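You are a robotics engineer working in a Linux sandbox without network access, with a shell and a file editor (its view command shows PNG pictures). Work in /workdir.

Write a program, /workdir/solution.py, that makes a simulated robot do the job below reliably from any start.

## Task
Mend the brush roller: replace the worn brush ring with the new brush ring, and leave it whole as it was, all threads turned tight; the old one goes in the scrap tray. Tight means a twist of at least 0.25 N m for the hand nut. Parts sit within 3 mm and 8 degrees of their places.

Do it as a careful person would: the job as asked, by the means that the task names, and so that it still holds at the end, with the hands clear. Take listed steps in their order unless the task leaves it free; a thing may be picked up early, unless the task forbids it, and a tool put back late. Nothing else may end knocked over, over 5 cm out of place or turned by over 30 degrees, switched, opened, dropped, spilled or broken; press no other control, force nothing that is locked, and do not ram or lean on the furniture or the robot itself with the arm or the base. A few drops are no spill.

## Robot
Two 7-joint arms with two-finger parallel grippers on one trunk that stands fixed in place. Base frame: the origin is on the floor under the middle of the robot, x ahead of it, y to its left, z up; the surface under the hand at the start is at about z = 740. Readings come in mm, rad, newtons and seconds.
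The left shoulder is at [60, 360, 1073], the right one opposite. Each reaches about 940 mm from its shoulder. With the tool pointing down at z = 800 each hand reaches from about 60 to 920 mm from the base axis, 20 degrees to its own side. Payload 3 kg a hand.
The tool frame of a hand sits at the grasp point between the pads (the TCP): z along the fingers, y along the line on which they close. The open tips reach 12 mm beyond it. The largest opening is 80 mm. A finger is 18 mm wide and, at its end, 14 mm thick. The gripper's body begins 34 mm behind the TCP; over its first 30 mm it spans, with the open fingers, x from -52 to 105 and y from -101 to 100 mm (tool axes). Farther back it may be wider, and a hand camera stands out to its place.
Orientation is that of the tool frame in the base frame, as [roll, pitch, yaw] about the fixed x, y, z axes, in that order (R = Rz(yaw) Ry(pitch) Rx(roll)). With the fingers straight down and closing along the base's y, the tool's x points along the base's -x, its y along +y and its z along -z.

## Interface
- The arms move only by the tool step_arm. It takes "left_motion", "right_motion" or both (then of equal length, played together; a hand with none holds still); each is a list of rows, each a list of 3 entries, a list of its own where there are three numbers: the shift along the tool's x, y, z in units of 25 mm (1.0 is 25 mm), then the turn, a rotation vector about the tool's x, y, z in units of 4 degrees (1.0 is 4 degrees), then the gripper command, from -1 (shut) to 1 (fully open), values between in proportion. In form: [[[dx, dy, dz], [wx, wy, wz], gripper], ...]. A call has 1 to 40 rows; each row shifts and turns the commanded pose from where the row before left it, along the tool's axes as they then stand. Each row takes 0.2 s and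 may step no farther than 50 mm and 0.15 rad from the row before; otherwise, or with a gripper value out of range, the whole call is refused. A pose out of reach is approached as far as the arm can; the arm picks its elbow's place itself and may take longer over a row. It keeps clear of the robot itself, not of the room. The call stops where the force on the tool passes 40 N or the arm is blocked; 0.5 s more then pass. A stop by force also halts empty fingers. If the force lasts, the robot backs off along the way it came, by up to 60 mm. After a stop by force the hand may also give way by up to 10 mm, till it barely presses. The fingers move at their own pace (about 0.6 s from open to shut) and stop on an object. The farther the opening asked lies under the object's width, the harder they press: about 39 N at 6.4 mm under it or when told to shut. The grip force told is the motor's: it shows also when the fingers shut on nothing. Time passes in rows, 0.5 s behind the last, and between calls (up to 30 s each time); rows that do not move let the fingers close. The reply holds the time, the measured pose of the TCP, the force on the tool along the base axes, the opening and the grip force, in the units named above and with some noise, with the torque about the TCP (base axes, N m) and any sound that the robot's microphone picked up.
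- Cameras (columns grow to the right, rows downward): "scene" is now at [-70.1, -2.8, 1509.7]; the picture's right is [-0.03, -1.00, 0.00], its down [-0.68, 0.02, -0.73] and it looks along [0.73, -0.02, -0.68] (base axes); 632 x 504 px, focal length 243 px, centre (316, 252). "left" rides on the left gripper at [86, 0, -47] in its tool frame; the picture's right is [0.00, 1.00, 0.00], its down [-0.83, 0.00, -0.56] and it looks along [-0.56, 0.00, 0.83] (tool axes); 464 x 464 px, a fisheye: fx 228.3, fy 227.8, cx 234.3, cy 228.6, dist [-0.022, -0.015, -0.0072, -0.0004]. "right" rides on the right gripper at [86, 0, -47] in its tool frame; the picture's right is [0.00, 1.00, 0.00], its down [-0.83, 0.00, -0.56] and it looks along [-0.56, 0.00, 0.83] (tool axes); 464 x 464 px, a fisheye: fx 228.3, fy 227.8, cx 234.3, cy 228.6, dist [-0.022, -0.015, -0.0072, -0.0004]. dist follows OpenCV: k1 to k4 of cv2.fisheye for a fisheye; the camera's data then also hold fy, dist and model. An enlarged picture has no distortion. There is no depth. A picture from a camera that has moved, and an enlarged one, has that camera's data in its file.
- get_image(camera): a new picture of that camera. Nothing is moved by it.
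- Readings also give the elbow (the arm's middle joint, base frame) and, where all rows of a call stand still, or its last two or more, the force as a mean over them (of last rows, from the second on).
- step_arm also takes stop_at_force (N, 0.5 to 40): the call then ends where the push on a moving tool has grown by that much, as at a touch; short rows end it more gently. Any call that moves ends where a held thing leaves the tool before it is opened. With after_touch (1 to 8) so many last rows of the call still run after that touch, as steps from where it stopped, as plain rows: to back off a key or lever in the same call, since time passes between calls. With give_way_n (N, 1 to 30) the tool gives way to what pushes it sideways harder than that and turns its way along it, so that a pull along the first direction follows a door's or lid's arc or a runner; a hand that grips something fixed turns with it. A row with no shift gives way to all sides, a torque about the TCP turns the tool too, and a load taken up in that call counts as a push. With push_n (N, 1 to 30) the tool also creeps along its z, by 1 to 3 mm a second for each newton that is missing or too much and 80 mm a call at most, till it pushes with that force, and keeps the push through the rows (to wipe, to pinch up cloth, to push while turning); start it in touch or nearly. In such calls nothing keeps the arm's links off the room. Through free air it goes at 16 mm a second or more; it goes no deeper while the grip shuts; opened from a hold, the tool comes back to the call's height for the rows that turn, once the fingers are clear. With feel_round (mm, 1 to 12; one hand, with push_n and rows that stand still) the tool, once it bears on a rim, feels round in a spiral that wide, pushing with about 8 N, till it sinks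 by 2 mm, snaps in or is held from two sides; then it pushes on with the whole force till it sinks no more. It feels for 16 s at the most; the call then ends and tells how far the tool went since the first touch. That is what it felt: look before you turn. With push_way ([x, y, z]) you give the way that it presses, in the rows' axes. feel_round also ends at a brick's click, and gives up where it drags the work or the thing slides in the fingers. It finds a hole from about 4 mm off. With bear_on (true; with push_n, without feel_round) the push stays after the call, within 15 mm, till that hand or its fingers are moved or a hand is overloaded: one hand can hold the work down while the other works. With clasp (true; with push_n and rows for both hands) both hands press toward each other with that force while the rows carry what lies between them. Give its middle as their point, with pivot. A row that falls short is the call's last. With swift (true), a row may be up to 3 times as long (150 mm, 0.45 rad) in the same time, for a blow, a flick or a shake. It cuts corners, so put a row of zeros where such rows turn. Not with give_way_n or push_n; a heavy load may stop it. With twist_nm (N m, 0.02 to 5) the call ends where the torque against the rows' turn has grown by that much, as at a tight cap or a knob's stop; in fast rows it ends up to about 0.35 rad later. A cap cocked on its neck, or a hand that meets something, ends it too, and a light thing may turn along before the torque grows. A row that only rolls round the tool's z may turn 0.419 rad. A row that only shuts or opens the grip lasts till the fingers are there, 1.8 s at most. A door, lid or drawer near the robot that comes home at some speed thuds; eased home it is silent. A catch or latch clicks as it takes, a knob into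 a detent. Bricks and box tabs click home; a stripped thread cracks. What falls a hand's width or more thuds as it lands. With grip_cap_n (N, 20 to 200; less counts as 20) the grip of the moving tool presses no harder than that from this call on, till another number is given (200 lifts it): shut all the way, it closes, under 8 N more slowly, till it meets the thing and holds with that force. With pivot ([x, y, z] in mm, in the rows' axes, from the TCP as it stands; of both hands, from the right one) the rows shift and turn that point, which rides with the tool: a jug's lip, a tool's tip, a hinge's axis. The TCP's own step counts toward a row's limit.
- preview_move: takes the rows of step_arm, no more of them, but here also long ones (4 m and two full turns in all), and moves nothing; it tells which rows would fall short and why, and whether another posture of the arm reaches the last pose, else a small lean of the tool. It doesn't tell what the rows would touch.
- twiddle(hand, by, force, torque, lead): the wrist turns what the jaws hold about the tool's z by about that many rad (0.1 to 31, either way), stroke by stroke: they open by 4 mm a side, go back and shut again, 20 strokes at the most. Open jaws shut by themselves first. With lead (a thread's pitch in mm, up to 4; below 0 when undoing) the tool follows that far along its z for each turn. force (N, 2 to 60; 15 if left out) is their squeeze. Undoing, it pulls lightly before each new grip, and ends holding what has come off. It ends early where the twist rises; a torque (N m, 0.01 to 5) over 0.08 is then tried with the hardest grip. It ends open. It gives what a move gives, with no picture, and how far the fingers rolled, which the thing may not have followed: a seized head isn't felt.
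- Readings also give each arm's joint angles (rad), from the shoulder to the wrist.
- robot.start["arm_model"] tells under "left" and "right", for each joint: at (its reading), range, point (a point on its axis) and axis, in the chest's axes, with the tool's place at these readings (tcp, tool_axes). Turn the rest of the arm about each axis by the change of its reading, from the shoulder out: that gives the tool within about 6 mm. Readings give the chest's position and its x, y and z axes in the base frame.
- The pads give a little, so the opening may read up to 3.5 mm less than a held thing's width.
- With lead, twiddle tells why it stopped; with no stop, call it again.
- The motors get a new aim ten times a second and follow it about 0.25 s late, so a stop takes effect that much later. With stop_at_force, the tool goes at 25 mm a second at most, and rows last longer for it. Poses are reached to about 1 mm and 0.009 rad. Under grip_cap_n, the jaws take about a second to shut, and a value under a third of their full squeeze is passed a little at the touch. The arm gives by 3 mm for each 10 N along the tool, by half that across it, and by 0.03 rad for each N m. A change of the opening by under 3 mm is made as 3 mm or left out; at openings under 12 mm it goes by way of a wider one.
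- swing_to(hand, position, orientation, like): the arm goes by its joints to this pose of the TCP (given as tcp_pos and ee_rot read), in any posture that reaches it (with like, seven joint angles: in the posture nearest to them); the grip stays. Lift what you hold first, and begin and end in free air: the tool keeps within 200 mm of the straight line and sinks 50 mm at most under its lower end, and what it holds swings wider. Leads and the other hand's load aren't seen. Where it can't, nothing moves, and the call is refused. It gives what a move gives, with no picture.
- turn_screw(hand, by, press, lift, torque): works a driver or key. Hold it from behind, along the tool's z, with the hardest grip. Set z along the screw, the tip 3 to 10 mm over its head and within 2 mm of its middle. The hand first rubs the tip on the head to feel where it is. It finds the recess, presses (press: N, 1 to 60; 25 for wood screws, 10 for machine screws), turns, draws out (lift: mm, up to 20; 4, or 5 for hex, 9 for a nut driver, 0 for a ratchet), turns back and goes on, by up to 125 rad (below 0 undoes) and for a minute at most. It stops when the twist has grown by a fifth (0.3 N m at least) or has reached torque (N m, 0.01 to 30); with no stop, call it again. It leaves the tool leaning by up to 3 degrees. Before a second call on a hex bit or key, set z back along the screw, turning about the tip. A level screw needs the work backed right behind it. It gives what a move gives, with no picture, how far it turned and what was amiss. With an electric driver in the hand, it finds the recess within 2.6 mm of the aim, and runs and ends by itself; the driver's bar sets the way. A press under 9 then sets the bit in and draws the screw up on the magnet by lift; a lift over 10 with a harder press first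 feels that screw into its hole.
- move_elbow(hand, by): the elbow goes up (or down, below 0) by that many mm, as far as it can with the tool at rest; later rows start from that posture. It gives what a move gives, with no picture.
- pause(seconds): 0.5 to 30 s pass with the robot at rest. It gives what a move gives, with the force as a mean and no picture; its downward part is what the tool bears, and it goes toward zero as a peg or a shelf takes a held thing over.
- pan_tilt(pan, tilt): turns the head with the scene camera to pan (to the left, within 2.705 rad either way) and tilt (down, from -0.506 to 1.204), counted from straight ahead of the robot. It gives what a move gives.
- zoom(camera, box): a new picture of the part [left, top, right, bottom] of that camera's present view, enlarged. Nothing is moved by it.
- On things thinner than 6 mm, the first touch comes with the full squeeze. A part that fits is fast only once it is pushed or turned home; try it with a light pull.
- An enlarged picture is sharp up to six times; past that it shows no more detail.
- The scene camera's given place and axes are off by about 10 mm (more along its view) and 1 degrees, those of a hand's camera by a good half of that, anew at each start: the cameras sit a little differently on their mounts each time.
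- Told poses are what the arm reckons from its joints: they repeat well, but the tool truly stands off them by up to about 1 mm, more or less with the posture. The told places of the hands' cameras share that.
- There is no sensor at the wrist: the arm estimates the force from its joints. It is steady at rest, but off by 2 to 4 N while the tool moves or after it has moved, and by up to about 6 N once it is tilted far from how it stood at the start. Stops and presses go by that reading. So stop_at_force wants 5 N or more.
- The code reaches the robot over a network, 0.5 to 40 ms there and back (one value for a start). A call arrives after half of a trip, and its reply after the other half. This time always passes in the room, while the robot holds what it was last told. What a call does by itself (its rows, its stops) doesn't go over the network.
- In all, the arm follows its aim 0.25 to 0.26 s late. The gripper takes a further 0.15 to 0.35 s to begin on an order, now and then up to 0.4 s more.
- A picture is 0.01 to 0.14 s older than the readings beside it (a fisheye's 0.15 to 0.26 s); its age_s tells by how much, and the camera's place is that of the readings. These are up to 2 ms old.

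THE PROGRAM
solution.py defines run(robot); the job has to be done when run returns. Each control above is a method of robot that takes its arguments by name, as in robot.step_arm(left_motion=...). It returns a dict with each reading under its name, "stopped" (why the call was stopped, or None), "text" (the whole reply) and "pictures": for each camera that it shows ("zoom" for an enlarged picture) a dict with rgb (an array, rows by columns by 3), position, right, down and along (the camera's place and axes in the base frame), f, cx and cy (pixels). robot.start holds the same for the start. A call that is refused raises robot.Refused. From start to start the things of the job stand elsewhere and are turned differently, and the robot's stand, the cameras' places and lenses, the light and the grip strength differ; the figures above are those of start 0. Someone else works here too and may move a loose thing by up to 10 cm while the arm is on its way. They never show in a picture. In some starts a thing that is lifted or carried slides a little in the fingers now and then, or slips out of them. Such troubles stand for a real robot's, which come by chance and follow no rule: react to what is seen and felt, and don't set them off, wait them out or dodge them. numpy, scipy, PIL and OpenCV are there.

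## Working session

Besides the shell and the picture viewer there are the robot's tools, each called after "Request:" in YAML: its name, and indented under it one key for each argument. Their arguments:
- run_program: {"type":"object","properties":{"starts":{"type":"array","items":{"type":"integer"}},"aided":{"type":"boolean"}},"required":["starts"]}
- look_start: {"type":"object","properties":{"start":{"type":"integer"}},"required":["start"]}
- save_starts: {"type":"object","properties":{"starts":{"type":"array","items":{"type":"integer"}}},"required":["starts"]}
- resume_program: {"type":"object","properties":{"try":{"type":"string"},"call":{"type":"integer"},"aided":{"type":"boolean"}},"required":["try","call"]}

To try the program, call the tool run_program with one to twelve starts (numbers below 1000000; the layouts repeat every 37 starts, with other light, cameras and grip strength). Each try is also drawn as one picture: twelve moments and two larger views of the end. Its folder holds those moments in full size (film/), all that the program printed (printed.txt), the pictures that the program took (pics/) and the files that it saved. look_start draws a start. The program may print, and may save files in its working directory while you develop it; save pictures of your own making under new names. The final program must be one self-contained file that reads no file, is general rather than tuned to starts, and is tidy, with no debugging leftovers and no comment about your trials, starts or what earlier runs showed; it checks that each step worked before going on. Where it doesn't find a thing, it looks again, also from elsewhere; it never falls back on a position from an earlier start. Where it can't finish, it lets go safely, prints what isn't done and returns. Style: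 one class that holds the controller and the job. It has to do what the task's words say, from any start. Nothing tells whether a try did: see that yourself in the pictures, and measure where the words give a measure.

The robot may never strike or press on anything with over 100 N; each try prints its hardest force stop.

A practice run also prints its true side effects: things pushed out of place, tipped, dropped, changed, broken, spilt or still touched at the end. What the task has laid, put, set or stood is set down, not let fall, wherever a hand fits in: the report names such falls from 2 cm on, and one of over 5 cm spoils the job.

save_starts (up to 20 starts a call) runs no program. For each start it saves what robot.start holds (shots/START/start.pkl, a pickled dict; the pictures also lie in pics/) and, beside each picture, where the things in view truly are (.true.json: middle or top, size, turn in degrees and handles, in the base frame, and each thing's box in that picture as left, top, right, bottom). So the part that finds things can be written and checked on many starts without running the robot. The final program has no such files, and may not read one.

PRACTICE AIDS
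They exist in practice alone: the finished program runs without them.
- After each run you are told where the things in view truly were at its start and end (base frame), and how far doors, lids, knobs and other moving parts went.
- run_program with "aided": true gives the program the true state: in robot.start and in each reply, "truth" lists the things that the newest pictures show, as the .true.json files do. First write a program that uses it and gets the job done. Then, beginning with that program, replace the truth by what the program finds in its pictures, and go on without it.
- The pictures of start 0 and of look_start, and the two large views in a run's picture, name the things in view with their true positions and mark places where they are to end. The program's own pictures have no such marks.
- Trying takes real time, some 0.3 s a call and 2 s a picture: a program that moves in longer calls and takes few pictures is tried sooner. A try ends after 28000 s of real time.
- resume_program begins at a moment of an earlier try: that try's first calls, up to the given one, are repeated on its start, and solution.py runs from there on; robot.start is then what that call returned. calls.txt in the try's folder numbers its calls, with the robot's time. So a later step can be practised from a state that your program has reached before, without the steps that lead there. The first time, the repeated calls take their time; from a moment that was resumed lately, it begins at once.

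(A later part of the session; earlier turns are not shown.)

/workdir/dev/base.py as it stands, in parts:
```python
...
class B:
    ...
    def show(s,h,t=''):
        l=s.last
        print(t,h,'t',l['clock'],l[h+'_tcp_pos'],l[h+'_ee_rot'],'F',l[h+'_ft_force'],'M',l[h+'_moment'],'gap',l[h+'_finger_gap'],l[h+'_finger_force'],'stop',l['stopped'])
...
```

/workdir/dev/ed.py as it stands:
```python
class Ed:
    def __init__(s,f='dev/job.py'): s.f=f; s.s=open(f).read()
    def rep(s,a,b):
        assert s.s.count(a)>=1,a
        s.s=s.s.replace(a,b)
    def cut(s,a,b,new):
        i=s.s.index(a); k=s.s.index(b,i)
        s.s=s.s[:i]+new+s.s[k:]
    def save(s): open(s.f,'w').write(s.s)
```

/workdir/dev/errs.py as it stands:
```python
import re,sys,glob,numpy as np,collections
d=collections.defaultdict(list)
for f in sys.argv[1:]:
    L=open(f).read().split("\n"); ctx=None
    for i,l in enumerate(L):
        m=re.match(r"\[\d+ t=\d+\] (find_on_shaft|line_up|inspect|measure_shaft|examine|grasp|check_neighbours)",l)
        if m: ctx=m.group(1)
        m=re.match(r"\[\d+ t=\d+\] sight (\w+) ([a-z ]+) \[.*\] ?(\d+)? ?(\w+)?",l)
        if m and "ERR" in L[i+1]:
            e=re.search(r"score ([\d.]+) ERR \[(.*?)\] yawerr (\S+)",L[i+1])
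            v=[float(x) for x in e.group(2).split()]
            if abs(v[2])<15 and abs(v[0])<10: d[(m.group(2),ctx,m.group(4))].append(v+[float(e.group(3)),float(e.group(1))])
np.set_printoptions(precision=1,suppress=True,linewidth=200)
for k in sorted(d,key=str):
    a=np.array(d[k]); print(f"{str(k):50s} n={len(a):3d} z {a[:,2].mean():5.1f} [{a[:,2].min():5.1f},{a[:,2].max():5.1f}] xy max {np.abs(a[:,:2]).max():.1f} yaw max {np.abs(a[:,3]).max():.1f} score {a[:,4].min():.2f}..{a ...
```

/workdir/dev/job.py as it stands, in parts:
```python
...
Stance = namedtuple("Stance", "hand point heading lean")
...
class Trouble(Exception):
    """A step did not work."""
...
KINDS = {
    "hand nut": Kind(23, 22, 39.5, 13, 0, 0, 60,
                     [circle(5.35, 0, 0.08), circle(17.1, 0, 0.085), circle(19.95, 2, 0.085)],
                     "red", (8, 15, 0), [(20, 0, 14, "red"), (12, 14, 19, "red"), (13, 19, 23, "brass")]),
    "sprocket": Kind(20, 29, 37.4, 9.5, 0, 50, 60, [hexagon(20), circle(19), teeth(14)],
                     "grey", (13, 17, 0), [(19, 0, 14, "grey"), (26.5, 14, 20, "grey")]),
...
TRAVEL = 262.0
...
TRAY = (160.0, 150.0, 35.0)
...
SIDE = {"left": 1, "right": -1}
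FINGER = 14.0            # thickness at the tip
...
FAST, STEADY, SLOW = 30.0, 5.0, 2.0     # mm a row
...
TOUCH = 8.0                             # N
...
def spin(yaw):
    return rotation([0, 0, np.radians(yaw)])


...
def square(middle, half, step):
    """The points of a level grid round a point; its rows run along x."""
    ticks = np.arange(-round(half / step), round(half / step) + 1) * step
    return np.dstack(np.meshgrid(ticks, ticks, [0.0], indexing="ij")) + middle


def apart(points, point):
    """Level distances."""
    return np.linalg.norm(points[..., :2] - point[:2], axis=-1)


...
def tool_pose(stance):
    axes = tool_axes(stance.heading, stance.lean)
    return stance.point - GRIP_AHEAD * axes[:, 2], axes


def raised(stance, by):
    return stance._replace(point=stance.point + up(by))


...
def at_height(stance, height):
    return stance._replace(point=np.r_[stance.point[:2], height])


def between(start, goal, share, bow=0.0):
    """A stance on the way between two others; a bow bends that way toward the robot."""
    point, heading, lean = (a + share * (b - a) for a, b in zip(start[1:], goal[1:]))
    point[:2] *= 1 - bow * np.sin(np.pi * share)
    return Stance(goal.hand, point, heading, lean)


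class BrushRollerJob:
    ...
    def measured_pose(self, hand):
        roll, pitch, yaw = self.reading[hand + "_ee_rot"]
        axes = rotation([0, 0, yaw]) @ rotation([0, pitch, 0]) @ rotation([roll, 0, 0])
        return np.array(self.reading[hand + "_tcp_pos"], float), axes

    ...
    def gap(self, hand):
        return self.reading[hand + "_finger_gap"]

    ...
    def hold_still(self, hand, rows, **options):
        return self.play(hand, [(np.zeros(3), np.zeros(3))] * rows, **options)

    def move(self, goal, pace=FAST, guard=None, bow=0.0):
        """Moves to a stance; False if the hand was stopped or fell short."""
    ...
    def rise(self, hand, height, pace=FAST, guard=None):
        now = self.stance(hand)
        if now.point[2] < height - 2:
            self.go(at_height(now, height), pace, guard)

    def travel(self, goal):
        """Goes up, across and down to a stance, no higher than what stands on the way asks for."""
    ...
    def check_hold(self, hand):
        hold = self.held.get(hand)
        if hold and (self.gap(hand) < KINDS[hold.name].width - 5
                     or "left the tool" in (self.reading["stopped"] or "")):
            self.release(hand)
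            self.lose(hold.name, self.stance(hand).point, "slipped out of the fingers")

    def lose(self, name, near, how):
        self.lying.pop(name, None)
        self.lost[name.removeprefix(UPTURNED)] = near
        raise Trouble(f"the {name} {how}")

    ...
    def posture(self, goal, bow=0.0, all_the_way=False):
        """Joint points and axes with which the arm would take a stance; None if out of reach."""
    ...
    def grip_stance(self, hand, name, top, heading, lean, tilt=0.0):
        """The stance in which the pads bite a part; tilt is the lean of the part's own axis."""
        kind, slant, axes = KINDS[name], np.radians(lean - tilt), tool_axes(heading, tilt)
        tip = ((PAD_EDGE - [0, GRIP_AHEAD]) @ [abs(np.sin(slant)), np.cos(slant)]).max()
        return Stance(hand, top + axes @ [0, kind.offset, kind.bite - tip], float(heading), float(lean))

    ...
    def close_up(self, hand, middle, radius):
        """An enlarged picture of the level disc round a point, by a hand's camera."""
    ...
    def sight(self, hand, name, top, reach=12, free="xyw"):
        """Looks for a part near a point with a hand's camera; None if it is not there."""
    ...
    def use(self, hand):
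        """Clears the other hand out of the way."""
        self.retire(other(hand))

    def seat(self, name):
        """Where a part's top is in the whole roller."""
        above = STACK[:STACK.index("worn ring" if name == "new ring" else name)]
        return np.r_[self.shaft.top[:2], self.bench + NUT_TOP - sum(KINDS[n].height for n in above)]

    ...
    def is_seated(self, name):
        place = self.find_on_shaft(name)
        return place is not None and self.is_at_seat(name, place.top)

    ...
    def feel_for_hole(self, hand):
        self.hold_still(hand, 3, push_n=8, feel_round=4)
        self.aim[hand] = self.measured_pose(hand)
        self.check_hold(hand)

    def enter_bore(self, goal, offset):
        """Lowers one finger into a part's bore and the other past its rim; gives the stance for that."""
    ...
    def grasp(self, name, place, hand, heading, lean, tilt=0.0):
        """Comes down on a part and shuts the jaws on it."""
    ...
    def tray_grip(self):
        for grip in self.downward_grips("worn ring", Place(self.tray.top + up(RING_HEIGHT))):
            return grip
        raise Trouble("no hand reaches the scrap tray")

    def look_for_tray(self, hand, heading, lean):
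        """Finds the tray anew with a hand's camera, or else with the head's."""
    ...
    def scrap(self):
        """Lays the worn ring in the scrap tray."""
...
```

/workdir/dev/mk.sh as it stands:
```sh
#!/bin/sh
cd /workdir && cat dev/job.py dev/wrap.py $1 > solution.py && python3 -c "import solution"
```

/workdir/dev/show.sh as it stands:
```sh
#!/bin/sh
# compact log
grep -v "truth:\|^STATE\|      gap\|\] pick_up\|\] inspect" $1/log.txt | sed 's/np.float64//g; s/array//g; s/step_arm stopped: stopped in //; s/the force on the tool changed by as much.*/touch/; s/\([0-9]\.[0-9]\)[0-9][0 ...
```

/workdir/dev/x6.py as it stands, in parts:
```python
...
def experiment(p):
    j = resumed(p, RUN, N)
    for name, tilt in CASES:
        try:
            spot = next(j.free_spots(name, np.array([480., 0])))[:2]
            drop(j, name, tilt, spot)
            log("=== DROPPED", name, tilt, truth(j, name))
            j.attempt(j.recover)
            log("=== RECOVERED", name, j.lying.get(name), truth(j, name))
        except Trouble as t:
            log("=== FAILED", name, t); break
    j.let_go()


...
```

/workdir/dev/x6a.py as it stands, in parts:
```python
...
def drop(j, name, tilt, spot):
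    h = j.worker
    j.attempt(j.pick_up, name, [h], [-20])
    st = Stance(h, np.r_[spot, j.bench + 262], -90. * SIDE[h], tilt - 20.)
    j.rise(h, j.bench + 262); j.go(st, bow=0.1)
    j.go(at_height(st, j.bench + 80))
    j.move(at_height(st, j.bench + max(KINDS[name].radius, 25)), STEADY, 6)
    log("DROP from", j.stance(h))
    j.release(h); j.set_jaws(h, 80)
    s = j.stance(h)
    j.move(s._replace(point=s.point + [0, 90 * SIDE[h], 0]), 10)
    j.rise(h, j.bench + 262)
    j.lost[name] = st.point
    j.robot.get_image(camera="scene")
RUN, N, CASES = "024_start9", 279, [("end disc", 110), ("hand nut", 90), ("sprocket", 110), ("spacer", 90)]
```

```bash
cd /workdir && python3 - <<'EOF'
import sys; sys.path.insert(0,'dev')
from ed import Ed
e=Ed()
e.cut('''    def feel_for_hole(''','''    def grasp(self''','''    def enter_bore(self, goal, kind):
        """Lowers one finger into a part's bore, probing round for it, and the other past its rim."""
        aside = tool_pose(goal)[1][:, 1] * ((self.gap(goal.hand) + FINGER) / 2 - kind.offset)
        points = square(goal.point + aside, 2, 1).reshape(-1, 3)
        self.travel(raised(goal, 60))
        for point in sorted(points, key=lambda point: apart(point, goal.point + aside)):
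            probe = goal._replace(point=point)
            if not self.move(raised(probe, kind.bite + 4), STEADY, TOUCH) or self.move(probe, 1.0, 6):
                return

''')
e.rep('''            goal = self.enter_bore(goal, KINDS[name].offset)''','''            self.enter_bore(goal, KINDS[name])''')
e.rep('''            self.feel_for_hole(hand)
        if self.stance''','''            self.hold_still(hand, 3, push_n=8, feel_round=4)
            self.aim[hand] = self.measured_pose(hand)
            self.check_hold(hand)
        if self.stance''')
e.cut('''        for height, spot in product((150, 200, TRAVEL), spots):''','''            take = self.grip_stance''','''        heading, tilt = (-270 * SIDE[giver], -90) if slant > 25 else (-90 * SIDE[giver], 90)
        for height, spot in product((150, 200, TRAVEL), spots):
            middle = np.r_[spot[:2], self.bench + height]
            offer = self.grip_stance(giver, given, middle + end, heading, slant + tilt, tilt)
''')
e.save()
EOF
dev/mk.sh dev/x6a.py
```

```text
(no output)
```

Request:
resume_program:
  try: "runs/024_start9"
  call: 279
  aided: true

```text
start 9: the program ran to its end; ended at 882 s after 132 calls; force stops 0; side effects: none; picture: runs/034_start9/film.png
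truly, at the start (base frame, mm): brush ring middle [647.0, 40.0, 790.0], turned -90.0 degrees; brush ring middle [717.0, 256.0, 756.0], turned 38.0 degrees; brush ring middle [647.0, 40.0, 878.0], turned -90.0 degrees; end disc middle [647.0, 40.0, 902.0], turned -90.0 degrees; sprocket middle [647.0, 40.0, 920.0], turned -90.0 degrees; hand nut middle [647.0, 40.0, 941.0], turned -90.0 degrees; worn brush ring middle [647.0, 40.0, 834.0], turned -90.0 degrees; scrap tray top [676.0, -153.0, 744.0], turned -93.0 degrees; scrap tray middle [676.0, -153.0, 757.0], turned -93.0 degrees
truly, at the end (base frame, mm): brush ring middle [647.0, 40.0, 790.0], turned -90.0 degrees; spacer middle [647.0, 40.0, 812.0], turned -90.0 degrees; brush ring middle [717.0, 256.0, 756.0], turned 38.0 degrees; spacer middle [388.0, 49.0, 746.0], turned -90.0 degrees; brush ring middle [528.0, 219.0, 756.0], turned -90.0 degrees; end disc middle [486.0, -80.0, 748.0], turned -23.0 degrees; sprocket middle [456.0, 127.0, 750.0], turned -85.0 degrees; hand nut middle [388.0, -311.0, 761.0], turned 0.0 degrees; worn brush ring middle [677.0, -152.0, 760.0], turned -95.0 degrees; scrap tray top [676.0, -153.0, 744.0], turned -93.0 degrees
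trying again: the left hand could not get to [ 389. -306. 1002.]
trying again: the left hand could not get to [ 389. -306. 1002.]
trying again: the left hand could not get to [ 389. -305. 1002.]
trying again: the left hand could not get to [ 389. -306. 1002.]
trying again: the left hand could not get to [ 390. -306. 1002.]
ine 269, in go
    raise Trouble(f"the {goal.hand} hand could not get to {goal.point.round()}")
          ~~~~~~~^^^^^^^^^^^^^^^^^^^^^^^^^^^^^^^^^^^^^^^^^^^^^^^^^^^^^^^^^^^^^^^
  File "solution.py", line 1445, in _count
    if _seen[text] > (1 if "nut is not seen in its place" in text else 3): raise KeyboardInterrupt(text)
                                                                           ^^^^^^^^^^^^^^^^^^^^^^^^^^^^^
KeyboardInterrupt: the left hand could not get to [ 389. -306. 1002.]

END 411 calls, clock 882.0 cpu 11
```

```bash
cd /workdir && dev/show.sh runs/034* | grep -v "\] sight\|\] candidates\|-> \[(" | head -120
```

```text
 -> [486.4 -79.5 756. ] yaw 0.0 tilt [0. 0.] score 0.81 ERR [-0.6 -0.5 -0. ] yawerr 0.0 truetilt 0 cpu 0.2
[283 t=611] grasp end disc left -180.0 -20
 [292 t=634] row 9 (left hand): the arm was blocked (hand on something outside); the commanded pose is now the measured one
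DROP from Stance(hand='left', point=([ 388. , -302.1, 793.7]), heading=(-89.9), lean=(90.1))
=== DROPPED end disc 110 [([385.0, -299.0, 748.0], 25.0, 180)]
[298 t=644] search end disc [ 386.7 -300.2 1002. ]
[300 t=648] examine end disc [ 383.7 -299.2 756. ]
 -> [ 383.8 -298.7 753.9] yaw 0.0 tilt [-2.9 3.6] score 0.45 ERR [-1.2 0.3 -2.1] yawerr 0.0 truetilt 180 cpu 0.2
 -> [ 383.6 -299.3 755.9] yaw 0.0 tilt [0.2 0.7] score 0.90 ERR [-1.4 -0.3 -0.1] yawerr 0.0 truetilt 180 cpu 0.1
 -> True cpu 0.3
[304 t=651] turn_over upturned end disc end disc
 -> [ 384.9 -298.9 756. ] yaw 0.0 tilt [0. 0.] score 0.83 ERR [-0.1 0.1 -0. ] yawerr 0.0 truetilt 180 cpu 0.1
[309 t=666] grasp upturned end disc right 180.0 0
[316 t=681] meeting right end disc
 -> (Stance(hand='right', point=([511.4, -69.2, 890. ]), heading=90.0, lean=90.0), Stance(hand='left', point=([486.7, -54.2, 890. ]), heading=-90.0, lean=90.0)) cpu 0.1
[328 t=721] park left
[328 t=721] set_down [486.7 -80.2 756. ] left -180.0 0.0
 [333 t=737] row 7 (left hand): touch
 -> [485.4 -80.1 756. ] yaw 0.0 tilt [0. 0.] score 0.91 ERR [-0.6 -0.1 -0. ] yawerr 0.0 truetilt 0 cpu 0.1
=== RECOVERED end disc Place(top=([485.4, -80.1, 756. ]), yaw=0.0, tilt=([0., 0.]), score=(0.9)) [([486.0, -80.0, 748.0], -23.0, 0)]
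 -> [446.8 40.3 763. ] yaw -15.3 tilt [0. 0.] score 0.92 ERR [-0.2 -0.7 0.5] yawerr -0.3 truetilt 0 cpu 0.1
[341 t=750] grasp hand nut left -255.2 -20
 [345 t=756] row 14 (left hand): touch
 [351 t=776] row 12 (left hand): touch
DROP from Stance(hand='left', point=([ 387. , -300.6, 772.4]), heading=(-89.8), lean=(70.1))
=== DROPPED hand nut 90 [([388.0, -311.0, 761.0], 0.0, 90)]
[357 t=786] search hand nut [ 386.7 -300.2 1002. ]
[359 t=790] examine hand nut [ 388.7 -306.2 763. ]
 -> None; true (([ 388. , -311. , 772.5]), 0.0, 90)
 -> None; true (([ 388. , -311. , 772.5]), 0.0, 90)
 SHORT Stance(hand='left', point=([ 388.7, -306.2, 1002. ]), heading=-310, lean=20) (30.0, None, 0.2) {} at [ 312.2 -246.6 1002.2] -209.6 28.6 joints [0.8, 0.7, 0.41, 1.1, 0.0, 1.6, 0.6] ['clock: 800.
 SHORT Stance(hand='left', point=([ 388.7, -306.2, 1002. ]), heading=-310, lean=20) (5.0, 12) {} at [ 312.4 -246.4 1002.2] -209.4 28.6 joints [0.8, 0.7, 0.41, 1.1, 0.0, 1.6, 0.6] ['clock: 801.4', 'lef
 examine TROUBLE the left hand could not get to [ 389. -306. 1002.]
 search TROUBLE the left hand could not get to [ 389. -306. 1002.]
PRINT trying again: the left hand could not get to [ 389. -306. 1002.]
[366 t=801] search hand nut [ 386.7 -300.2 1002. ]
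[368 t=806] examine hand nut [ 388.7 -306.2 763. ]
 -> None; true (([ 388. , -311. , 772.5]), 0.0, 90)
 -> None; true (([ 388. , -311. , 772.5]), 0.0, 90)
 SHORT Stance(hand='left', point=([ 388.7, -306.2, 1002. ]), heading=-310, lean=20) (30.0, None, 0.2) {} at [ 311.6 -246.5 1002.9] -209.4 28.4 joints [0.82, 0.7, 0.4, 1.1, 0.0, 1.6, 0.6] ['clock: 816.
 SHORT Stance(hand='left', point=([ 388.7, -306.2, 1002. ]), heading=-310, lean=20) (5.0, 12) {} at [ 311.7 -246.5 1002.9] -209.3 28.4 joints [0.82, 0.7, 0.4, 1.1, 0.0, 1.6, 0.6] ['clock: 817.4', 'lef
 examine TROUBLE the left hand could not get to [ 389. -306. 1002.]
 search TROUBLE the left hand could not get to [ 389. -306. 1002.]
PRINT trying again: the left hand could not get to [ 389. -306. 1002.]
[375 t=817] search hand nut [ 386.7 -300.2 1002. ]
[377 t=822] examine hand nut [ 388.7 -305.2 763. ]
 -> [ 389.1 -303.5 761.8] yaw -7.3 tilt [-6.8 -3.3] score 0.28 ERR [ 1.1 7.5 -10.7] yawerr 22.7 truetilt 90 cpu 0.2
 -> None; true (([ 388. , -311. , 772.5]), 0.0, 90)
 SHORT Stance(hand='left', point=([ 388.7, -305.2, 1002. ]), heading=-310, lean=20) (30.0, None, 0.2) {} at [ 313. -245.7 1001.6] -210.2 28.4 joints [0.8, 0.7, 0.4, 1.1, 0.0, 1.6, 0.6] ['clock: 832.8'
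 SHORT Stance(hand='left', point=([ 388.7, -305.2, 1002. ]), heading=-310, lean=20) (5.0, 12) {} at [ 312.6 -245.7 1001.4] -210.2 28.5 joints [0.8, 0.7, 0.4, 1.1, 0.0, 1.6, 0.6] ['clock: 833.5', 'left
 examine TROUBLE the left hand could not get to [ 389. -305. 1002.]
 search TROUBLE the left hand could not get to [ 389. -305. 1002.]
PRINT trying again: the left hand could not get to [ 389. -305. 1002.]
[384 t=834] search hand nut [ 386.7 -300.2 1002. ]
[386 t=838] examine hand nut [ 388.7 -306.2 763. ]
 -> None; true (([ 388. , -311. , 772.5]), 0.0, 90)
 -> None; true (([ 388. , -311. , 772.5]), 0.0, 90)
 SHORT Stance(hand='left', point=([ 388.7, -306.2, 1002. ]), heading=-310, lean=20) (30.0, None, 0.2) {} at [ 313. -247.3 1001.6] -209.0 28.2 joints [0.8, 0.74, 0.4, 1.1, 0.0, 1.6, 0.6] ['clock: 849.2
 SHORT Stance(hand='left', point=([ 388.7, -306.2, 1002. ]), heading=-310, lean=20) (5.0, 12) {} at [ 313. -247.3 1001.5] -208.8 28.2 joints [0.8, 0.74, 0.4, 1.1, 0.0, 1.6, 0.6] ['clock: 849.9', 'left
 examine TROUBLE the left hand could not get to [ 389. -306. 1002.]
 search TROUBLE the left hand could not get to [ 389. -306. 1002.]
PRINT trying again: the left hand could not get to [ 389. -306. 1002.]
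[393 t=850] search hand nut [ 386.7 -300.2 1002. ]
[395 t=854] examine hand nut [ 389.7 -306.2 763. ]
 -> [ 389. -304.1 764.3] yaw -2.8 tilt [ 2.2 -3.7] score 0.25 ERR [ 1. 6.9 -8.2] yawerr 27.2 truetilt 90 cpu 0.2
 -> None; true (([ 388. , -311. , 772.5]), 0.0, 90)
 SHORT Stance(hand='left', point=([ 389.7, -306.2, 1002. ]), heading=-310, lean=20) (30.0, None, 0.2) {} at [ 313.1 -245.7 1002.2] -209.6 28.3 joints [0.8, 0.7, 0.4, 1.1, 0.0, 1.6, 0.6] ['clock: 865.1
 SHORT Stance(hand='left', point=([ 389.7, -306.2, 1002. ]), heading=-310, lean=20) (5.0, 12) {} at [ 313.1 -245.7 1002.2] -209.6 28.3 joints [0.8, 0.7, 0.4, 1.1, 0.0, 1.6, 0.6] ['clock: 865.8', 'left
 examine TROUBLE the left hand could not get to [ 390. -306. 1002.]
 search TROUBLE the left hand could not get to [ 390. -306. 1002.]
PRINT trying again: the left hand could not get to [ 390. -306. 1002.]
[402 t=866] search hand nut [ 386.7 -300.2 1002. ]
[404 t=870] examine hand nut [ 388.7 -306.2 763. ]
 -> None; true (([ 388. , -311. , 772.5]), 0.0, 90)
 -> None; true (([ 388. , -311. , 772.5]), 0.0, 90)
 SHORT Stance(hand='left', point=([ 388.7, -306.2, 1002. ]), heading=-310, lean=20) (30.0, None, 0.2) {} at [ 312. -246.5 1002.7] -209.6 28.6 joints [0.8, 0.7, 0.4, 1.1, 0.0, 1.6, 0.6] ['clock: 881.3'
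 SHORT Stance(hand='left', point=([ 388.7, -306.2, 1002. ]), heading=-310, lean=20) (5.0, 12) {} at [ 312.1 -246.5 1002.6] -209.6 28.6 joints [0.8, 0.7, 0.4, 1.1, 0.0, 1.6, 0.6] ['clock: 882.0', 'left
PRINT ine 269, in go
 raise Trouble(f"the {goal.hand} hand could not get to {goal.point.round()}")
 ~~~~~~~^^^^^^^^^^^^^^^^^^^^^^^^^^^^^^^^^^^^^^^^^^^^^^^^^^^^^^^^^^^^^^^
 File "solution.py", line 1445, in _count
 if _seen[text] > (1 if "nut is not seen in its place" in text else 3): raise KeyboardInterrupt(text)
 ^^^^^^^^^^^^^^^^^^^^^^^^^^^^^
KeyboardInterrupt: the left hand could not get to [ 389. -306. 1002.]

PRINT END 411 calls, clock 882.0 cpu 11
```

```bash
cd /workdir && python3 - <<'EOF'
import sys; sys.path.insert(0,'dev')
from ed import Ed
e=Ed()
e.cut('''def between(''','''class BrushRollerJob''','''def between(start, goal, share, bow=0.0):
    """A stance on the way between two others; a bow bends that way to where the arm turns freely."""
    point, heading, lean = (a + share * (b - a) for a, b in zip(start[1:], goal[1:]))
    point[:2] += bow * np.sin(np.pi * share) * ([400, 250 * SIDE[goal.hand]] - point[:2])
    return Stance(goal.hand, point, heading, lean)


''')
e.rep('''        length = np.linalg.norm(goal.point - start.point) + bow * np.pi * np.linalg.norm(goal.point[:2])
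''','''        way = [between(start, goal, share, bow).point for share in np.linspace(0, 1, 21)]
        length = 20 * np.linalg.norm(np.diff(way, axis=0), axis=1).max()
''')
e.cut('''    def go(self''','''    def rise(''','''    def arrive(self, goal, pace=FAST, guard=None, bow=0.0):
        """Moves to a stance, and if that fails tries the rest of the way gently."""
        return self.move(goal, pace, guard, bow) or self.move(goal, STEADY, guard or 12)

    def go(self, goal, pace=FAST, guard=None, bow=0.0):
        if not self.arrive(goal, pace, guard, bow):
            raise Trouble(f"the {goal.hand} hand could not get to {goal.point.round()}")

''')
e.cut('''        bow = next((bow for bow in (0, 0.1''','''    def set_jaws''','''        bow = next((bow for bow in BOWS if self.posture(across, bow, True)), BOWS[-1])
        if not self.arrive(across, bow=bow):
            self.rise(goal.hand, ceiling)
            across = at_height(goal, max(ceiling, goal.point[2]))
            self.go(across, bow=BOWS[-1])
        if across.point[2] > goal.point[2]:
            self.go(goal)

''')
e.rep('''            self.rise(hand, self.bench + TRAVEL)
            self.go(rest, bow=0.1)''','''            self.rise(hand, self.bench + TRAVEL)
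            self.go(rest, bow=0.3)''')
e.rep('''TRIES = 8
''','''BOWS = (0.0, 0.2, 0.5, 0.9)
TRIES = 8
''')
e.rep('''                self.travel(stance)
                views.append(self.close_up(hand, top, radius))
''','''                with suppress(Trouble):
                    self.travel(stance)
                    views.append(self.close_up(hand, top, radius))
''')
e.save()
EOF
(cat dev/x6.py; echo 'RUN, N, CASES = "024_start9", 279, [("hand nut", 90), ("sprocket", 110), ("spacer", 90), ("hand nut", 110)]') > dev/x6a.py; sed -i 's/j.free_spots(name, np.array(\[480., 0\]))/j.free_spots("top ring", np.array([380., -200]))/; s/j.bench + max(KINDS\[name\].radius, 25)), STEADY/j.bench + (max(KINDS[name].radius, 25) if tilt < 100 else 58)), STEADY/' dev/x6a.py; dev/mk.sh dev/x6a.py
```

```text
(no output)
```

Request:
resume_program:
  try: "runs/024_start9"
  call: 279
  aided: true

```text
start 9: the program ran to its end; ended at 1279 s after 308 calls; force stops 0; side effects: none; picture: runs/035_start9/film.png
truly, at the start (base frame, mm): brush ring middle [647.0, 40.0, 790.0], turned -90.0 degrees; brush ring middle [717.0, 256.0, 756.0], turned 38.0 degrees; brush ring middle [647.0, 40.0, 878.0], turned -90.0 degrees; end disc middle [647.0, 40.0, 902.0], turned -90.0 degrees; sprocket middle [647.0, 40.0, 920.0], turned -90.0 degrees; hand nut middle [647.0, 40.0, 941.0], turned -90.0 degrees; worn brush ring middle [647.0, 40.0, 834.0], turned -90.0 degrees; scrap tray top [676.0, -153.0, 744.0], turned -93.0 degrees; scrap tray middle [676.0, -153.0, 757.0], turned -93.0 degrees
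truly, at the end (base frame, mm): brush ring middle [647.0, 40.0, 790.0], turned -90.0 degrees; spacer middle [647.0, 40.0, 812.0], turned -90.0 degrees; brush ring middle [717.0, 256.0, 756.0], turned 38.0 degrees; spacer middle [402.0, 241.0, 746.0], turned 27.0 degrees; brush ring middle [528.0, 219.0, 756.0], turned -90.0 degrees; end disc middle [487.0, -79.0, 748.0], turned -90.0 degrees; sprocket middle [446.0, 60.0, 750.0], turned 90.0 degrees; hand nut middle [386.0, 120.0, 751.0], turned -121.0 degrees; worn brush ring middle [677.0, -152.0, 760.0], turned -95.0 degrees; scrap tray top [676.0, -153.0, 744.0], turned -93.0 degrees; air elbow middle [571.0, 532.0, 764.0], turned -90.0 degrees; air elbow middle [571.0, 580.0, 764.0], turned -90.0 degrees; soft finger middle [666.0, 508.0, 797.0], turned -90.0 degrees; soft finger middle [666.0, 566.0, 797.0], turned -90.0 degrees
trying again: the hand nut is not where it lay
END 587 calls, clock 1279.5 cpu 21
```

```bash
cd /workdir && dev/show.sh runs/035* | grep -v "\] sight\|\] candidates\|-> \[(" | head -120
```

```text
 -> [446.4 41. 763. ] yaw -15.2 tilt [0. 0.] score 0.90 ERR [-0.6 -0. 0.5] yawerr -0.2 truetilt 0 cpu 0.2
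[283 t=611] grasp hand nut left -255.2 -20
 [293 t=637] row 12 (left hand): touch
DROP from Stance(hand='left', point=([ 386.6, -201.2, 772.1]), heading=(-89.9), lean=(69.7))
 SHORT Stance(hand='left', point=([ 387.3, -112. , 1002. ]), heading=(-89.8), lean=(69.1)) (30.0, None, 0.0) {} at [ 387.2 -107.1 998.6] -89.8 70.2 joints [0.6, 0.0, 0.2, 2.4, 2.0, 0.7, 0.6] ['clock: 
=== DROPPED hand nut 90 [([387.0, -208.0, 761.0], -2.0, 90)]
[300 t=648] search hand nut [ 386.7 -200.2 1002. ]
[302 t=652] examine hand nut [ 386.7 -214.2 751.5]
 -> None; true (([ 387. , -208. , 772.5]), -2.0, 90)
 -> None; true (([ 387. , -208. , 772.5]), -2.0, 90)
 SHORT Stance(hand='left', point=([ 386.7, -214.2, 1002. ]), heading=-310, lean=20) (30.0, None, 0.0) {} at [ 386.1 -213.9 1002.2] -245.2 25.1 joints [0.9, 0.7, 0.2, 1.0, -0.1, 1.77, 0.0] ['clock: 663
 SHORT Stance(hand='left', point=([ 386.7, -214.2, 1002. ]), heading=-310, lean=20) (5.0, 12) {} at [ 386.3 -213.9 1002.1] -245.2 25.1 joints [0.9, 0.7, 0.2, 1.0, -0.1, 1.77, 0.0] ['clock: 664.5', 'le
[339 t=716] fit_solid hand nut [ 386.7 -214.2 763. ]
 -> Place(top=([ 387.5, -196.3, 759. ]), yaw=0.0, tilt=([-99.7, 3.6]), score=(0.5)) cpu 3.1
 -> True cpu 3.9
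[339 t=716] stand_up hand nut
[339 t=716] grasp hand nut left -272.0 -19.7 -99.7
[346 t=740] park left
[346 t=740] set_down [366.7 39.8 763. ] left -92.6 55.0
 [352 t=759] row 6 (left hand): touch
 -> [366.6 42.1 763. ] yaw 29.7 tilt [0. 0.] score 1.10 ERR [-0.4 0.1 0.5] yawerr -0.3 truetilt 0 cpu 0.2
=== RECOVERED hand nut Place(top=([366.6, 42.1, 763. ]), yaw=(29.6), tilt=([0., 0.]), score=(1.1)) [([367.0, 42.0, 751.0], -120.0, 0)]
 -> [455.7 127.4 760. ] yaw 4.5 tilt [0. 0.] score 0.82 ERR [-0.3 0.4 -0. ] yawerr -0.5 truetilt 0 cpu 0.2
[361 t=775] grasp sprocket left -235.5 -20
 SHORT Stance(hand='left', point=([ 386.7, -200.2, 798. ]), heading=-90.0, lean=90.0) (5.0, 6) {} at [ 388.8 -201.2 801.9] -90.0 90.2 joints [-1.6, -0.9, 2.58, 2.1, 2.7, 1.6, 0.4] ['clock: 801.4', 'le
DROP from Stance(hand='left', point=([ 388.8, -201.2, 801.9]), heading=(-90.0), lean=(90.2))
 SHORT Stance(hand='left', point=([ 387.2, -113.3, 1002. ]), heading=(-90.6), lean=(90.4)) (30.0, None, 0.0) {} at [ 388.3 -111. 998.5] -90.4 90.3 joints [-1.4, -0.2, 2.1, 2.4, 2.3, 1.4, 0.5] ['clock:
=== DROPPED sprocket 110 [([389.0, -182.0, 750.0], -60.0, 180)]
[376 t=811] search sprocket [ 386.7 -200.2 1002. ]
[378 t=815] examine sprocket [ 388.7 -182.2 760. ]
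 -> [ 388.7 -181.8 760.7] yaw 29.3 tilt [ 3.7 -2.3] score 0.71 ERR [-0.3 0.2 0.7] yawerr -0.7 truetilt 180 cpu 0.3
 -> [ 388.8 -182. 761.1] yaw 29.4 tilt [ 0.4 -0. ] score 0.91 ERR [-0.2 -0. 1.1] yawerr -0.6 truetilt 180 cpu 0.2
 -> True cpu 0.5
[382 t=819] turn_over upturned sprocket sprocket
 -> [ 390.6 -182. 760. ] yaw 29.6 tilt [0. 0.] score 0.88 ERR [ 1.6 -0. -0. ] yawerr -0.4 truetilt 180 cpu 0.1
[387 t=835] grasp upturned sprocket right 209.6 0
[392 t=843] meeting right sprocket
 -> (Stance(hand='right', point=([446.7, 10.8, 890. ]), heading=90.0, lean=90.0), Stance(hand='left', point=([446.7, 27.3, 890. ]), heading=-90.0, lean=90.0)) cpu 0.1
[404 t=886] park left
[404 t=886] set_down [446.7 59.8 760. ] left -180.5 0.0
 [409 t=901] row 7 (left hand): touch
 -> [445.8 60. 760. ] yaw -0.2 tilt [0. 0.] score 0.80 ERR [-0.2 0. -0. ] yawerr -0.2 truetilt 0 cpu 0.2
=== RECOVERED sprocket Place(top=([445.8, 60. , 760. ]), yaw=(-0.1), tilt=([0., 0.]), score=(0.7)) [([446.0, 60.0, 750.0], 90.0, 0)]
 -> None; true (([388., 1., 752.]), -90.0, 0)
 -> [387.6 1.4 752. ] yaw 0.0 tilt [0. 0.] score 0.88 ERR [-0.4 0.4 -0. ] yawerr 0.0 truetilt 0 cpu 0.1
[420 t=915] grasp spacer left -240.0 -20
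 [429 t=941] row 12 (left hand): touch
DROP from Stance(hand='left', point=([ 387. , -201.3, 771.6]), heading=(-90.0), lean=(69.9))
=== DROPPED spacer 90 [([647.0, 40.0, 812.0], -90.0, 0), ([388.0, -207.0, 765.0], 0.0, 90)]
[435 t=951] search spacer [ 386.7 -200.2 1002. ]
[437 t=954] examine spacer [ 386.7 -220.2 746. ]
 -> None; true (([ 388., -207., 771.]), 0.0, 90)
 SHORT Stance(hand='left', point=([ 386.7, -220.2, 1002. ]), heading=-310, lean=20) (30.0, None, 0.0) {} at [ 387.6 -220.8 1002.4] -240.0 25.8 joints [-1.6, -1.0, 2.0, 0.9, 0.7, 1.9, -0.2] ['clock: 96
 SHORT Stance(hand='left', point=([ 386.7, -220.2, 1002. ]), heading=-310, lean=20) (5.0, 12) {} at [ 387.5 -220.8 1002.4] -240.4 25.8 joints [-1.6, -1.0, 2.0, 0.9, 0.7, 1.9, -0.3] ['clock: 965.7', 'l
[473 t=1018] fit_solid spacer [ 386.7 -220.2 752. ]
 -> Place(top=([ 386.6, -214. , 764. ]), yaw=0.0, tilt=([87.7, -2.1]), score=(0.9)) cpu 3.0
 -> True cpu 3.5
[473 t=1018] stand_up spacer
[475 t=1032] grasp spacer right 88.6 57.6 87.6
[480 t=1047] park right
[480 t=1047] set_down [406.7 239.8 752. ] right 180.0 -25.0
 [485 t=1063] row 9 (right hand): touch
 -> [402.1 240.9 752. ] yaw 0.0 tilt [0. 0.] score 0.86 ERR [ 0.1 -0.1 -0. ] yawerr 0.0 truetilt 180 cpu 0.1
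=== RECOVERED spacer Place(top=([402.1, 240.9, 752. ]), yaw=0.0, tilt=([0., 0.]), score=(0.8)) [([647.0, 40.0, 812.0], -90.0, 0), ([402.0, 241.0, 746.0], 27.0, 180)]
 -> None; true (([345. , 136. , 762.5]), -116.0, 0)
 -> None; true (([345. , 136. , 762.5]), -116.0, 0)
 inspect TROUBLE the hand nut is not where it lay
 pick_up TROUBLE the hand nut is not where it lay
PRINT trying again: the hand nut is not where it lay
[500 t=1091] search hand nut [366.6 42.1 763. ]
[503 t=1096] examine hand nut [345.6 137.1 763. ]
 -> [344.9 135.9 764.1] yaw -25.8 tilt [-1. 0.6] score 1.08 ERR [-0.1 -0.1 1.6] yawerr 0.2 truetilt 0 cpu 0.2
 -> None; true (([345. , 136. , 762.5]), -116.0, 0)
 -> True cpu 0.5
 -> [345.5 136.6 763. ] yaw -25.8 tilt [0. 0.] score 0.91 ERR [0.5 0.6 0.5] yawerr 0.2 truetilt 0 cpu 0.2
[511 t=1114] grasp hand nut left -265.8 -20
DROP from Stance(hand='left', point=([ 386.7, -200.2, 798. ]), heading=(-89.9), lean=(90.0))
=== DROPPED hand nut 110 [([388.0, -215.0, 761.0], 0.0, 90)]
[527 t=1153] search hand nut [ 386.7 -200.2 1002. ]
[529 t=1157] examine hand nut [ 386.7 -222.2 751.5]
 -> None; true (([ 388. , -215. , 772.5]), 0.0, 90)
 -> None; true (([ 388. , -215. , 772.5]), 0.0, 90)
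 SHORT Stance(hand='left', point=([ 386.7, -222.2, 1002. ]), heading=-310, lean=20) (30.0, None, 0.0) {} at [ 386.3 -223.5 1001.6] -238.9 25.9 joints [-1.7, -0.9, 2.4, 0.9, 0.4, 1.8, -0.1] ['clock: 11
 SHORT Stance(hand='left', point=([ 386.7, -222.2, 1002. ]), heading=-310, lean=20) (5.0, 12) {} at [ 386.1 -223.5 1001.9] -238.9 25.9 joints [-1.7, -0.9, 2.4, 0.9, 0.4, 1.8, -0.1] ['clock: 1169.3', '
[566 t=1221] fit_solid hand nut [ 386.7 -222.2 763. ]
 -> Place(top=([ 388. , -203.1, 760.2]), yaw=0.0, tilt=([-101.2, 3.2]), score=(0.5)) cpu 3.2
 -> True cpu 4.0
[566 t=1221] stand_up hand nut
[566 t=1221] grasp hand nut left -271.8 -31.2 -101.2
[573 t=1246] park left
[573 t=1246] set_down [386.7 119.8 763. ] left -92.3 55.0
 [579 t=1265] row 8 (left hand): touch
 -> [386. 119.3 763. ] yaw 28.6 tilt [0. 0.] score 1.15 ERR [-0. -0.7 0.5] yawerr -0.4 truetilt 0 cpu 0.2
=== RECOVERED hand nut Place(top=([386. , 119.3, 763. ]), yaw=(28.5), tilt=([0., 0.]), score=(1.1)) [([386.0, 120.0, 751.0], -121.0, 0)]
PRINT END 587 calls, clock 1279.5 cpu 21
```

```bash
cd /workdir
python3 - <<'EOF'
import sys; sys.path.insert(0,'dev')
from ed import Ed
e=Ed()
e.cut('''        self.look_for_tray(hand, heading, lean)
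        inside =''','''    def grip_heading''','''        if not self.is_scrapped():
            raise Trouble("the worn ring is not in the scrap tray")

    def is_scrapped(self):
        hand, heading, lean = self.tray_grip()
        top = self.lying["worn ring"].top
        self.use(hand)
        self.look_for_tray(hand, heading, lean)
        if not self.sight(hand, "worn ring", top):
            self.lose("worn ring", top, "is not where it lay")
        inside = (top - self.tray.top) @ spin(self.tray.yaw)
        return np.abs(inside[:2]).max() < min(TRAY[:2]) / 2 - 30

    def check_scrap(self):
        if not self.is_scrapped():
            self.scrap()

''')
e.rep('''STACK[-2::-1]]
''','''STACK[-2::-1]]
        steps += [("check that the worn ring is still in the tray", self.check_scrap)]
''')
e.rep('''np.r_[seat[:2], height], 6, "xyzw")''','''np.r_[seat[:2], height], 6, "xyzwt" if height > seat[2] else "xyzw")''')
e.rep('''        if not self.is_seated(name):
            raise Trouble(f"the {name} is not seen in its place")
''','''        if not self.is_seated(name):
            raise Trouble(f"the {name} is not seen in its place")
''')
e.save()
EOF
dev/mk.sh
```

```text
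(no output)
```

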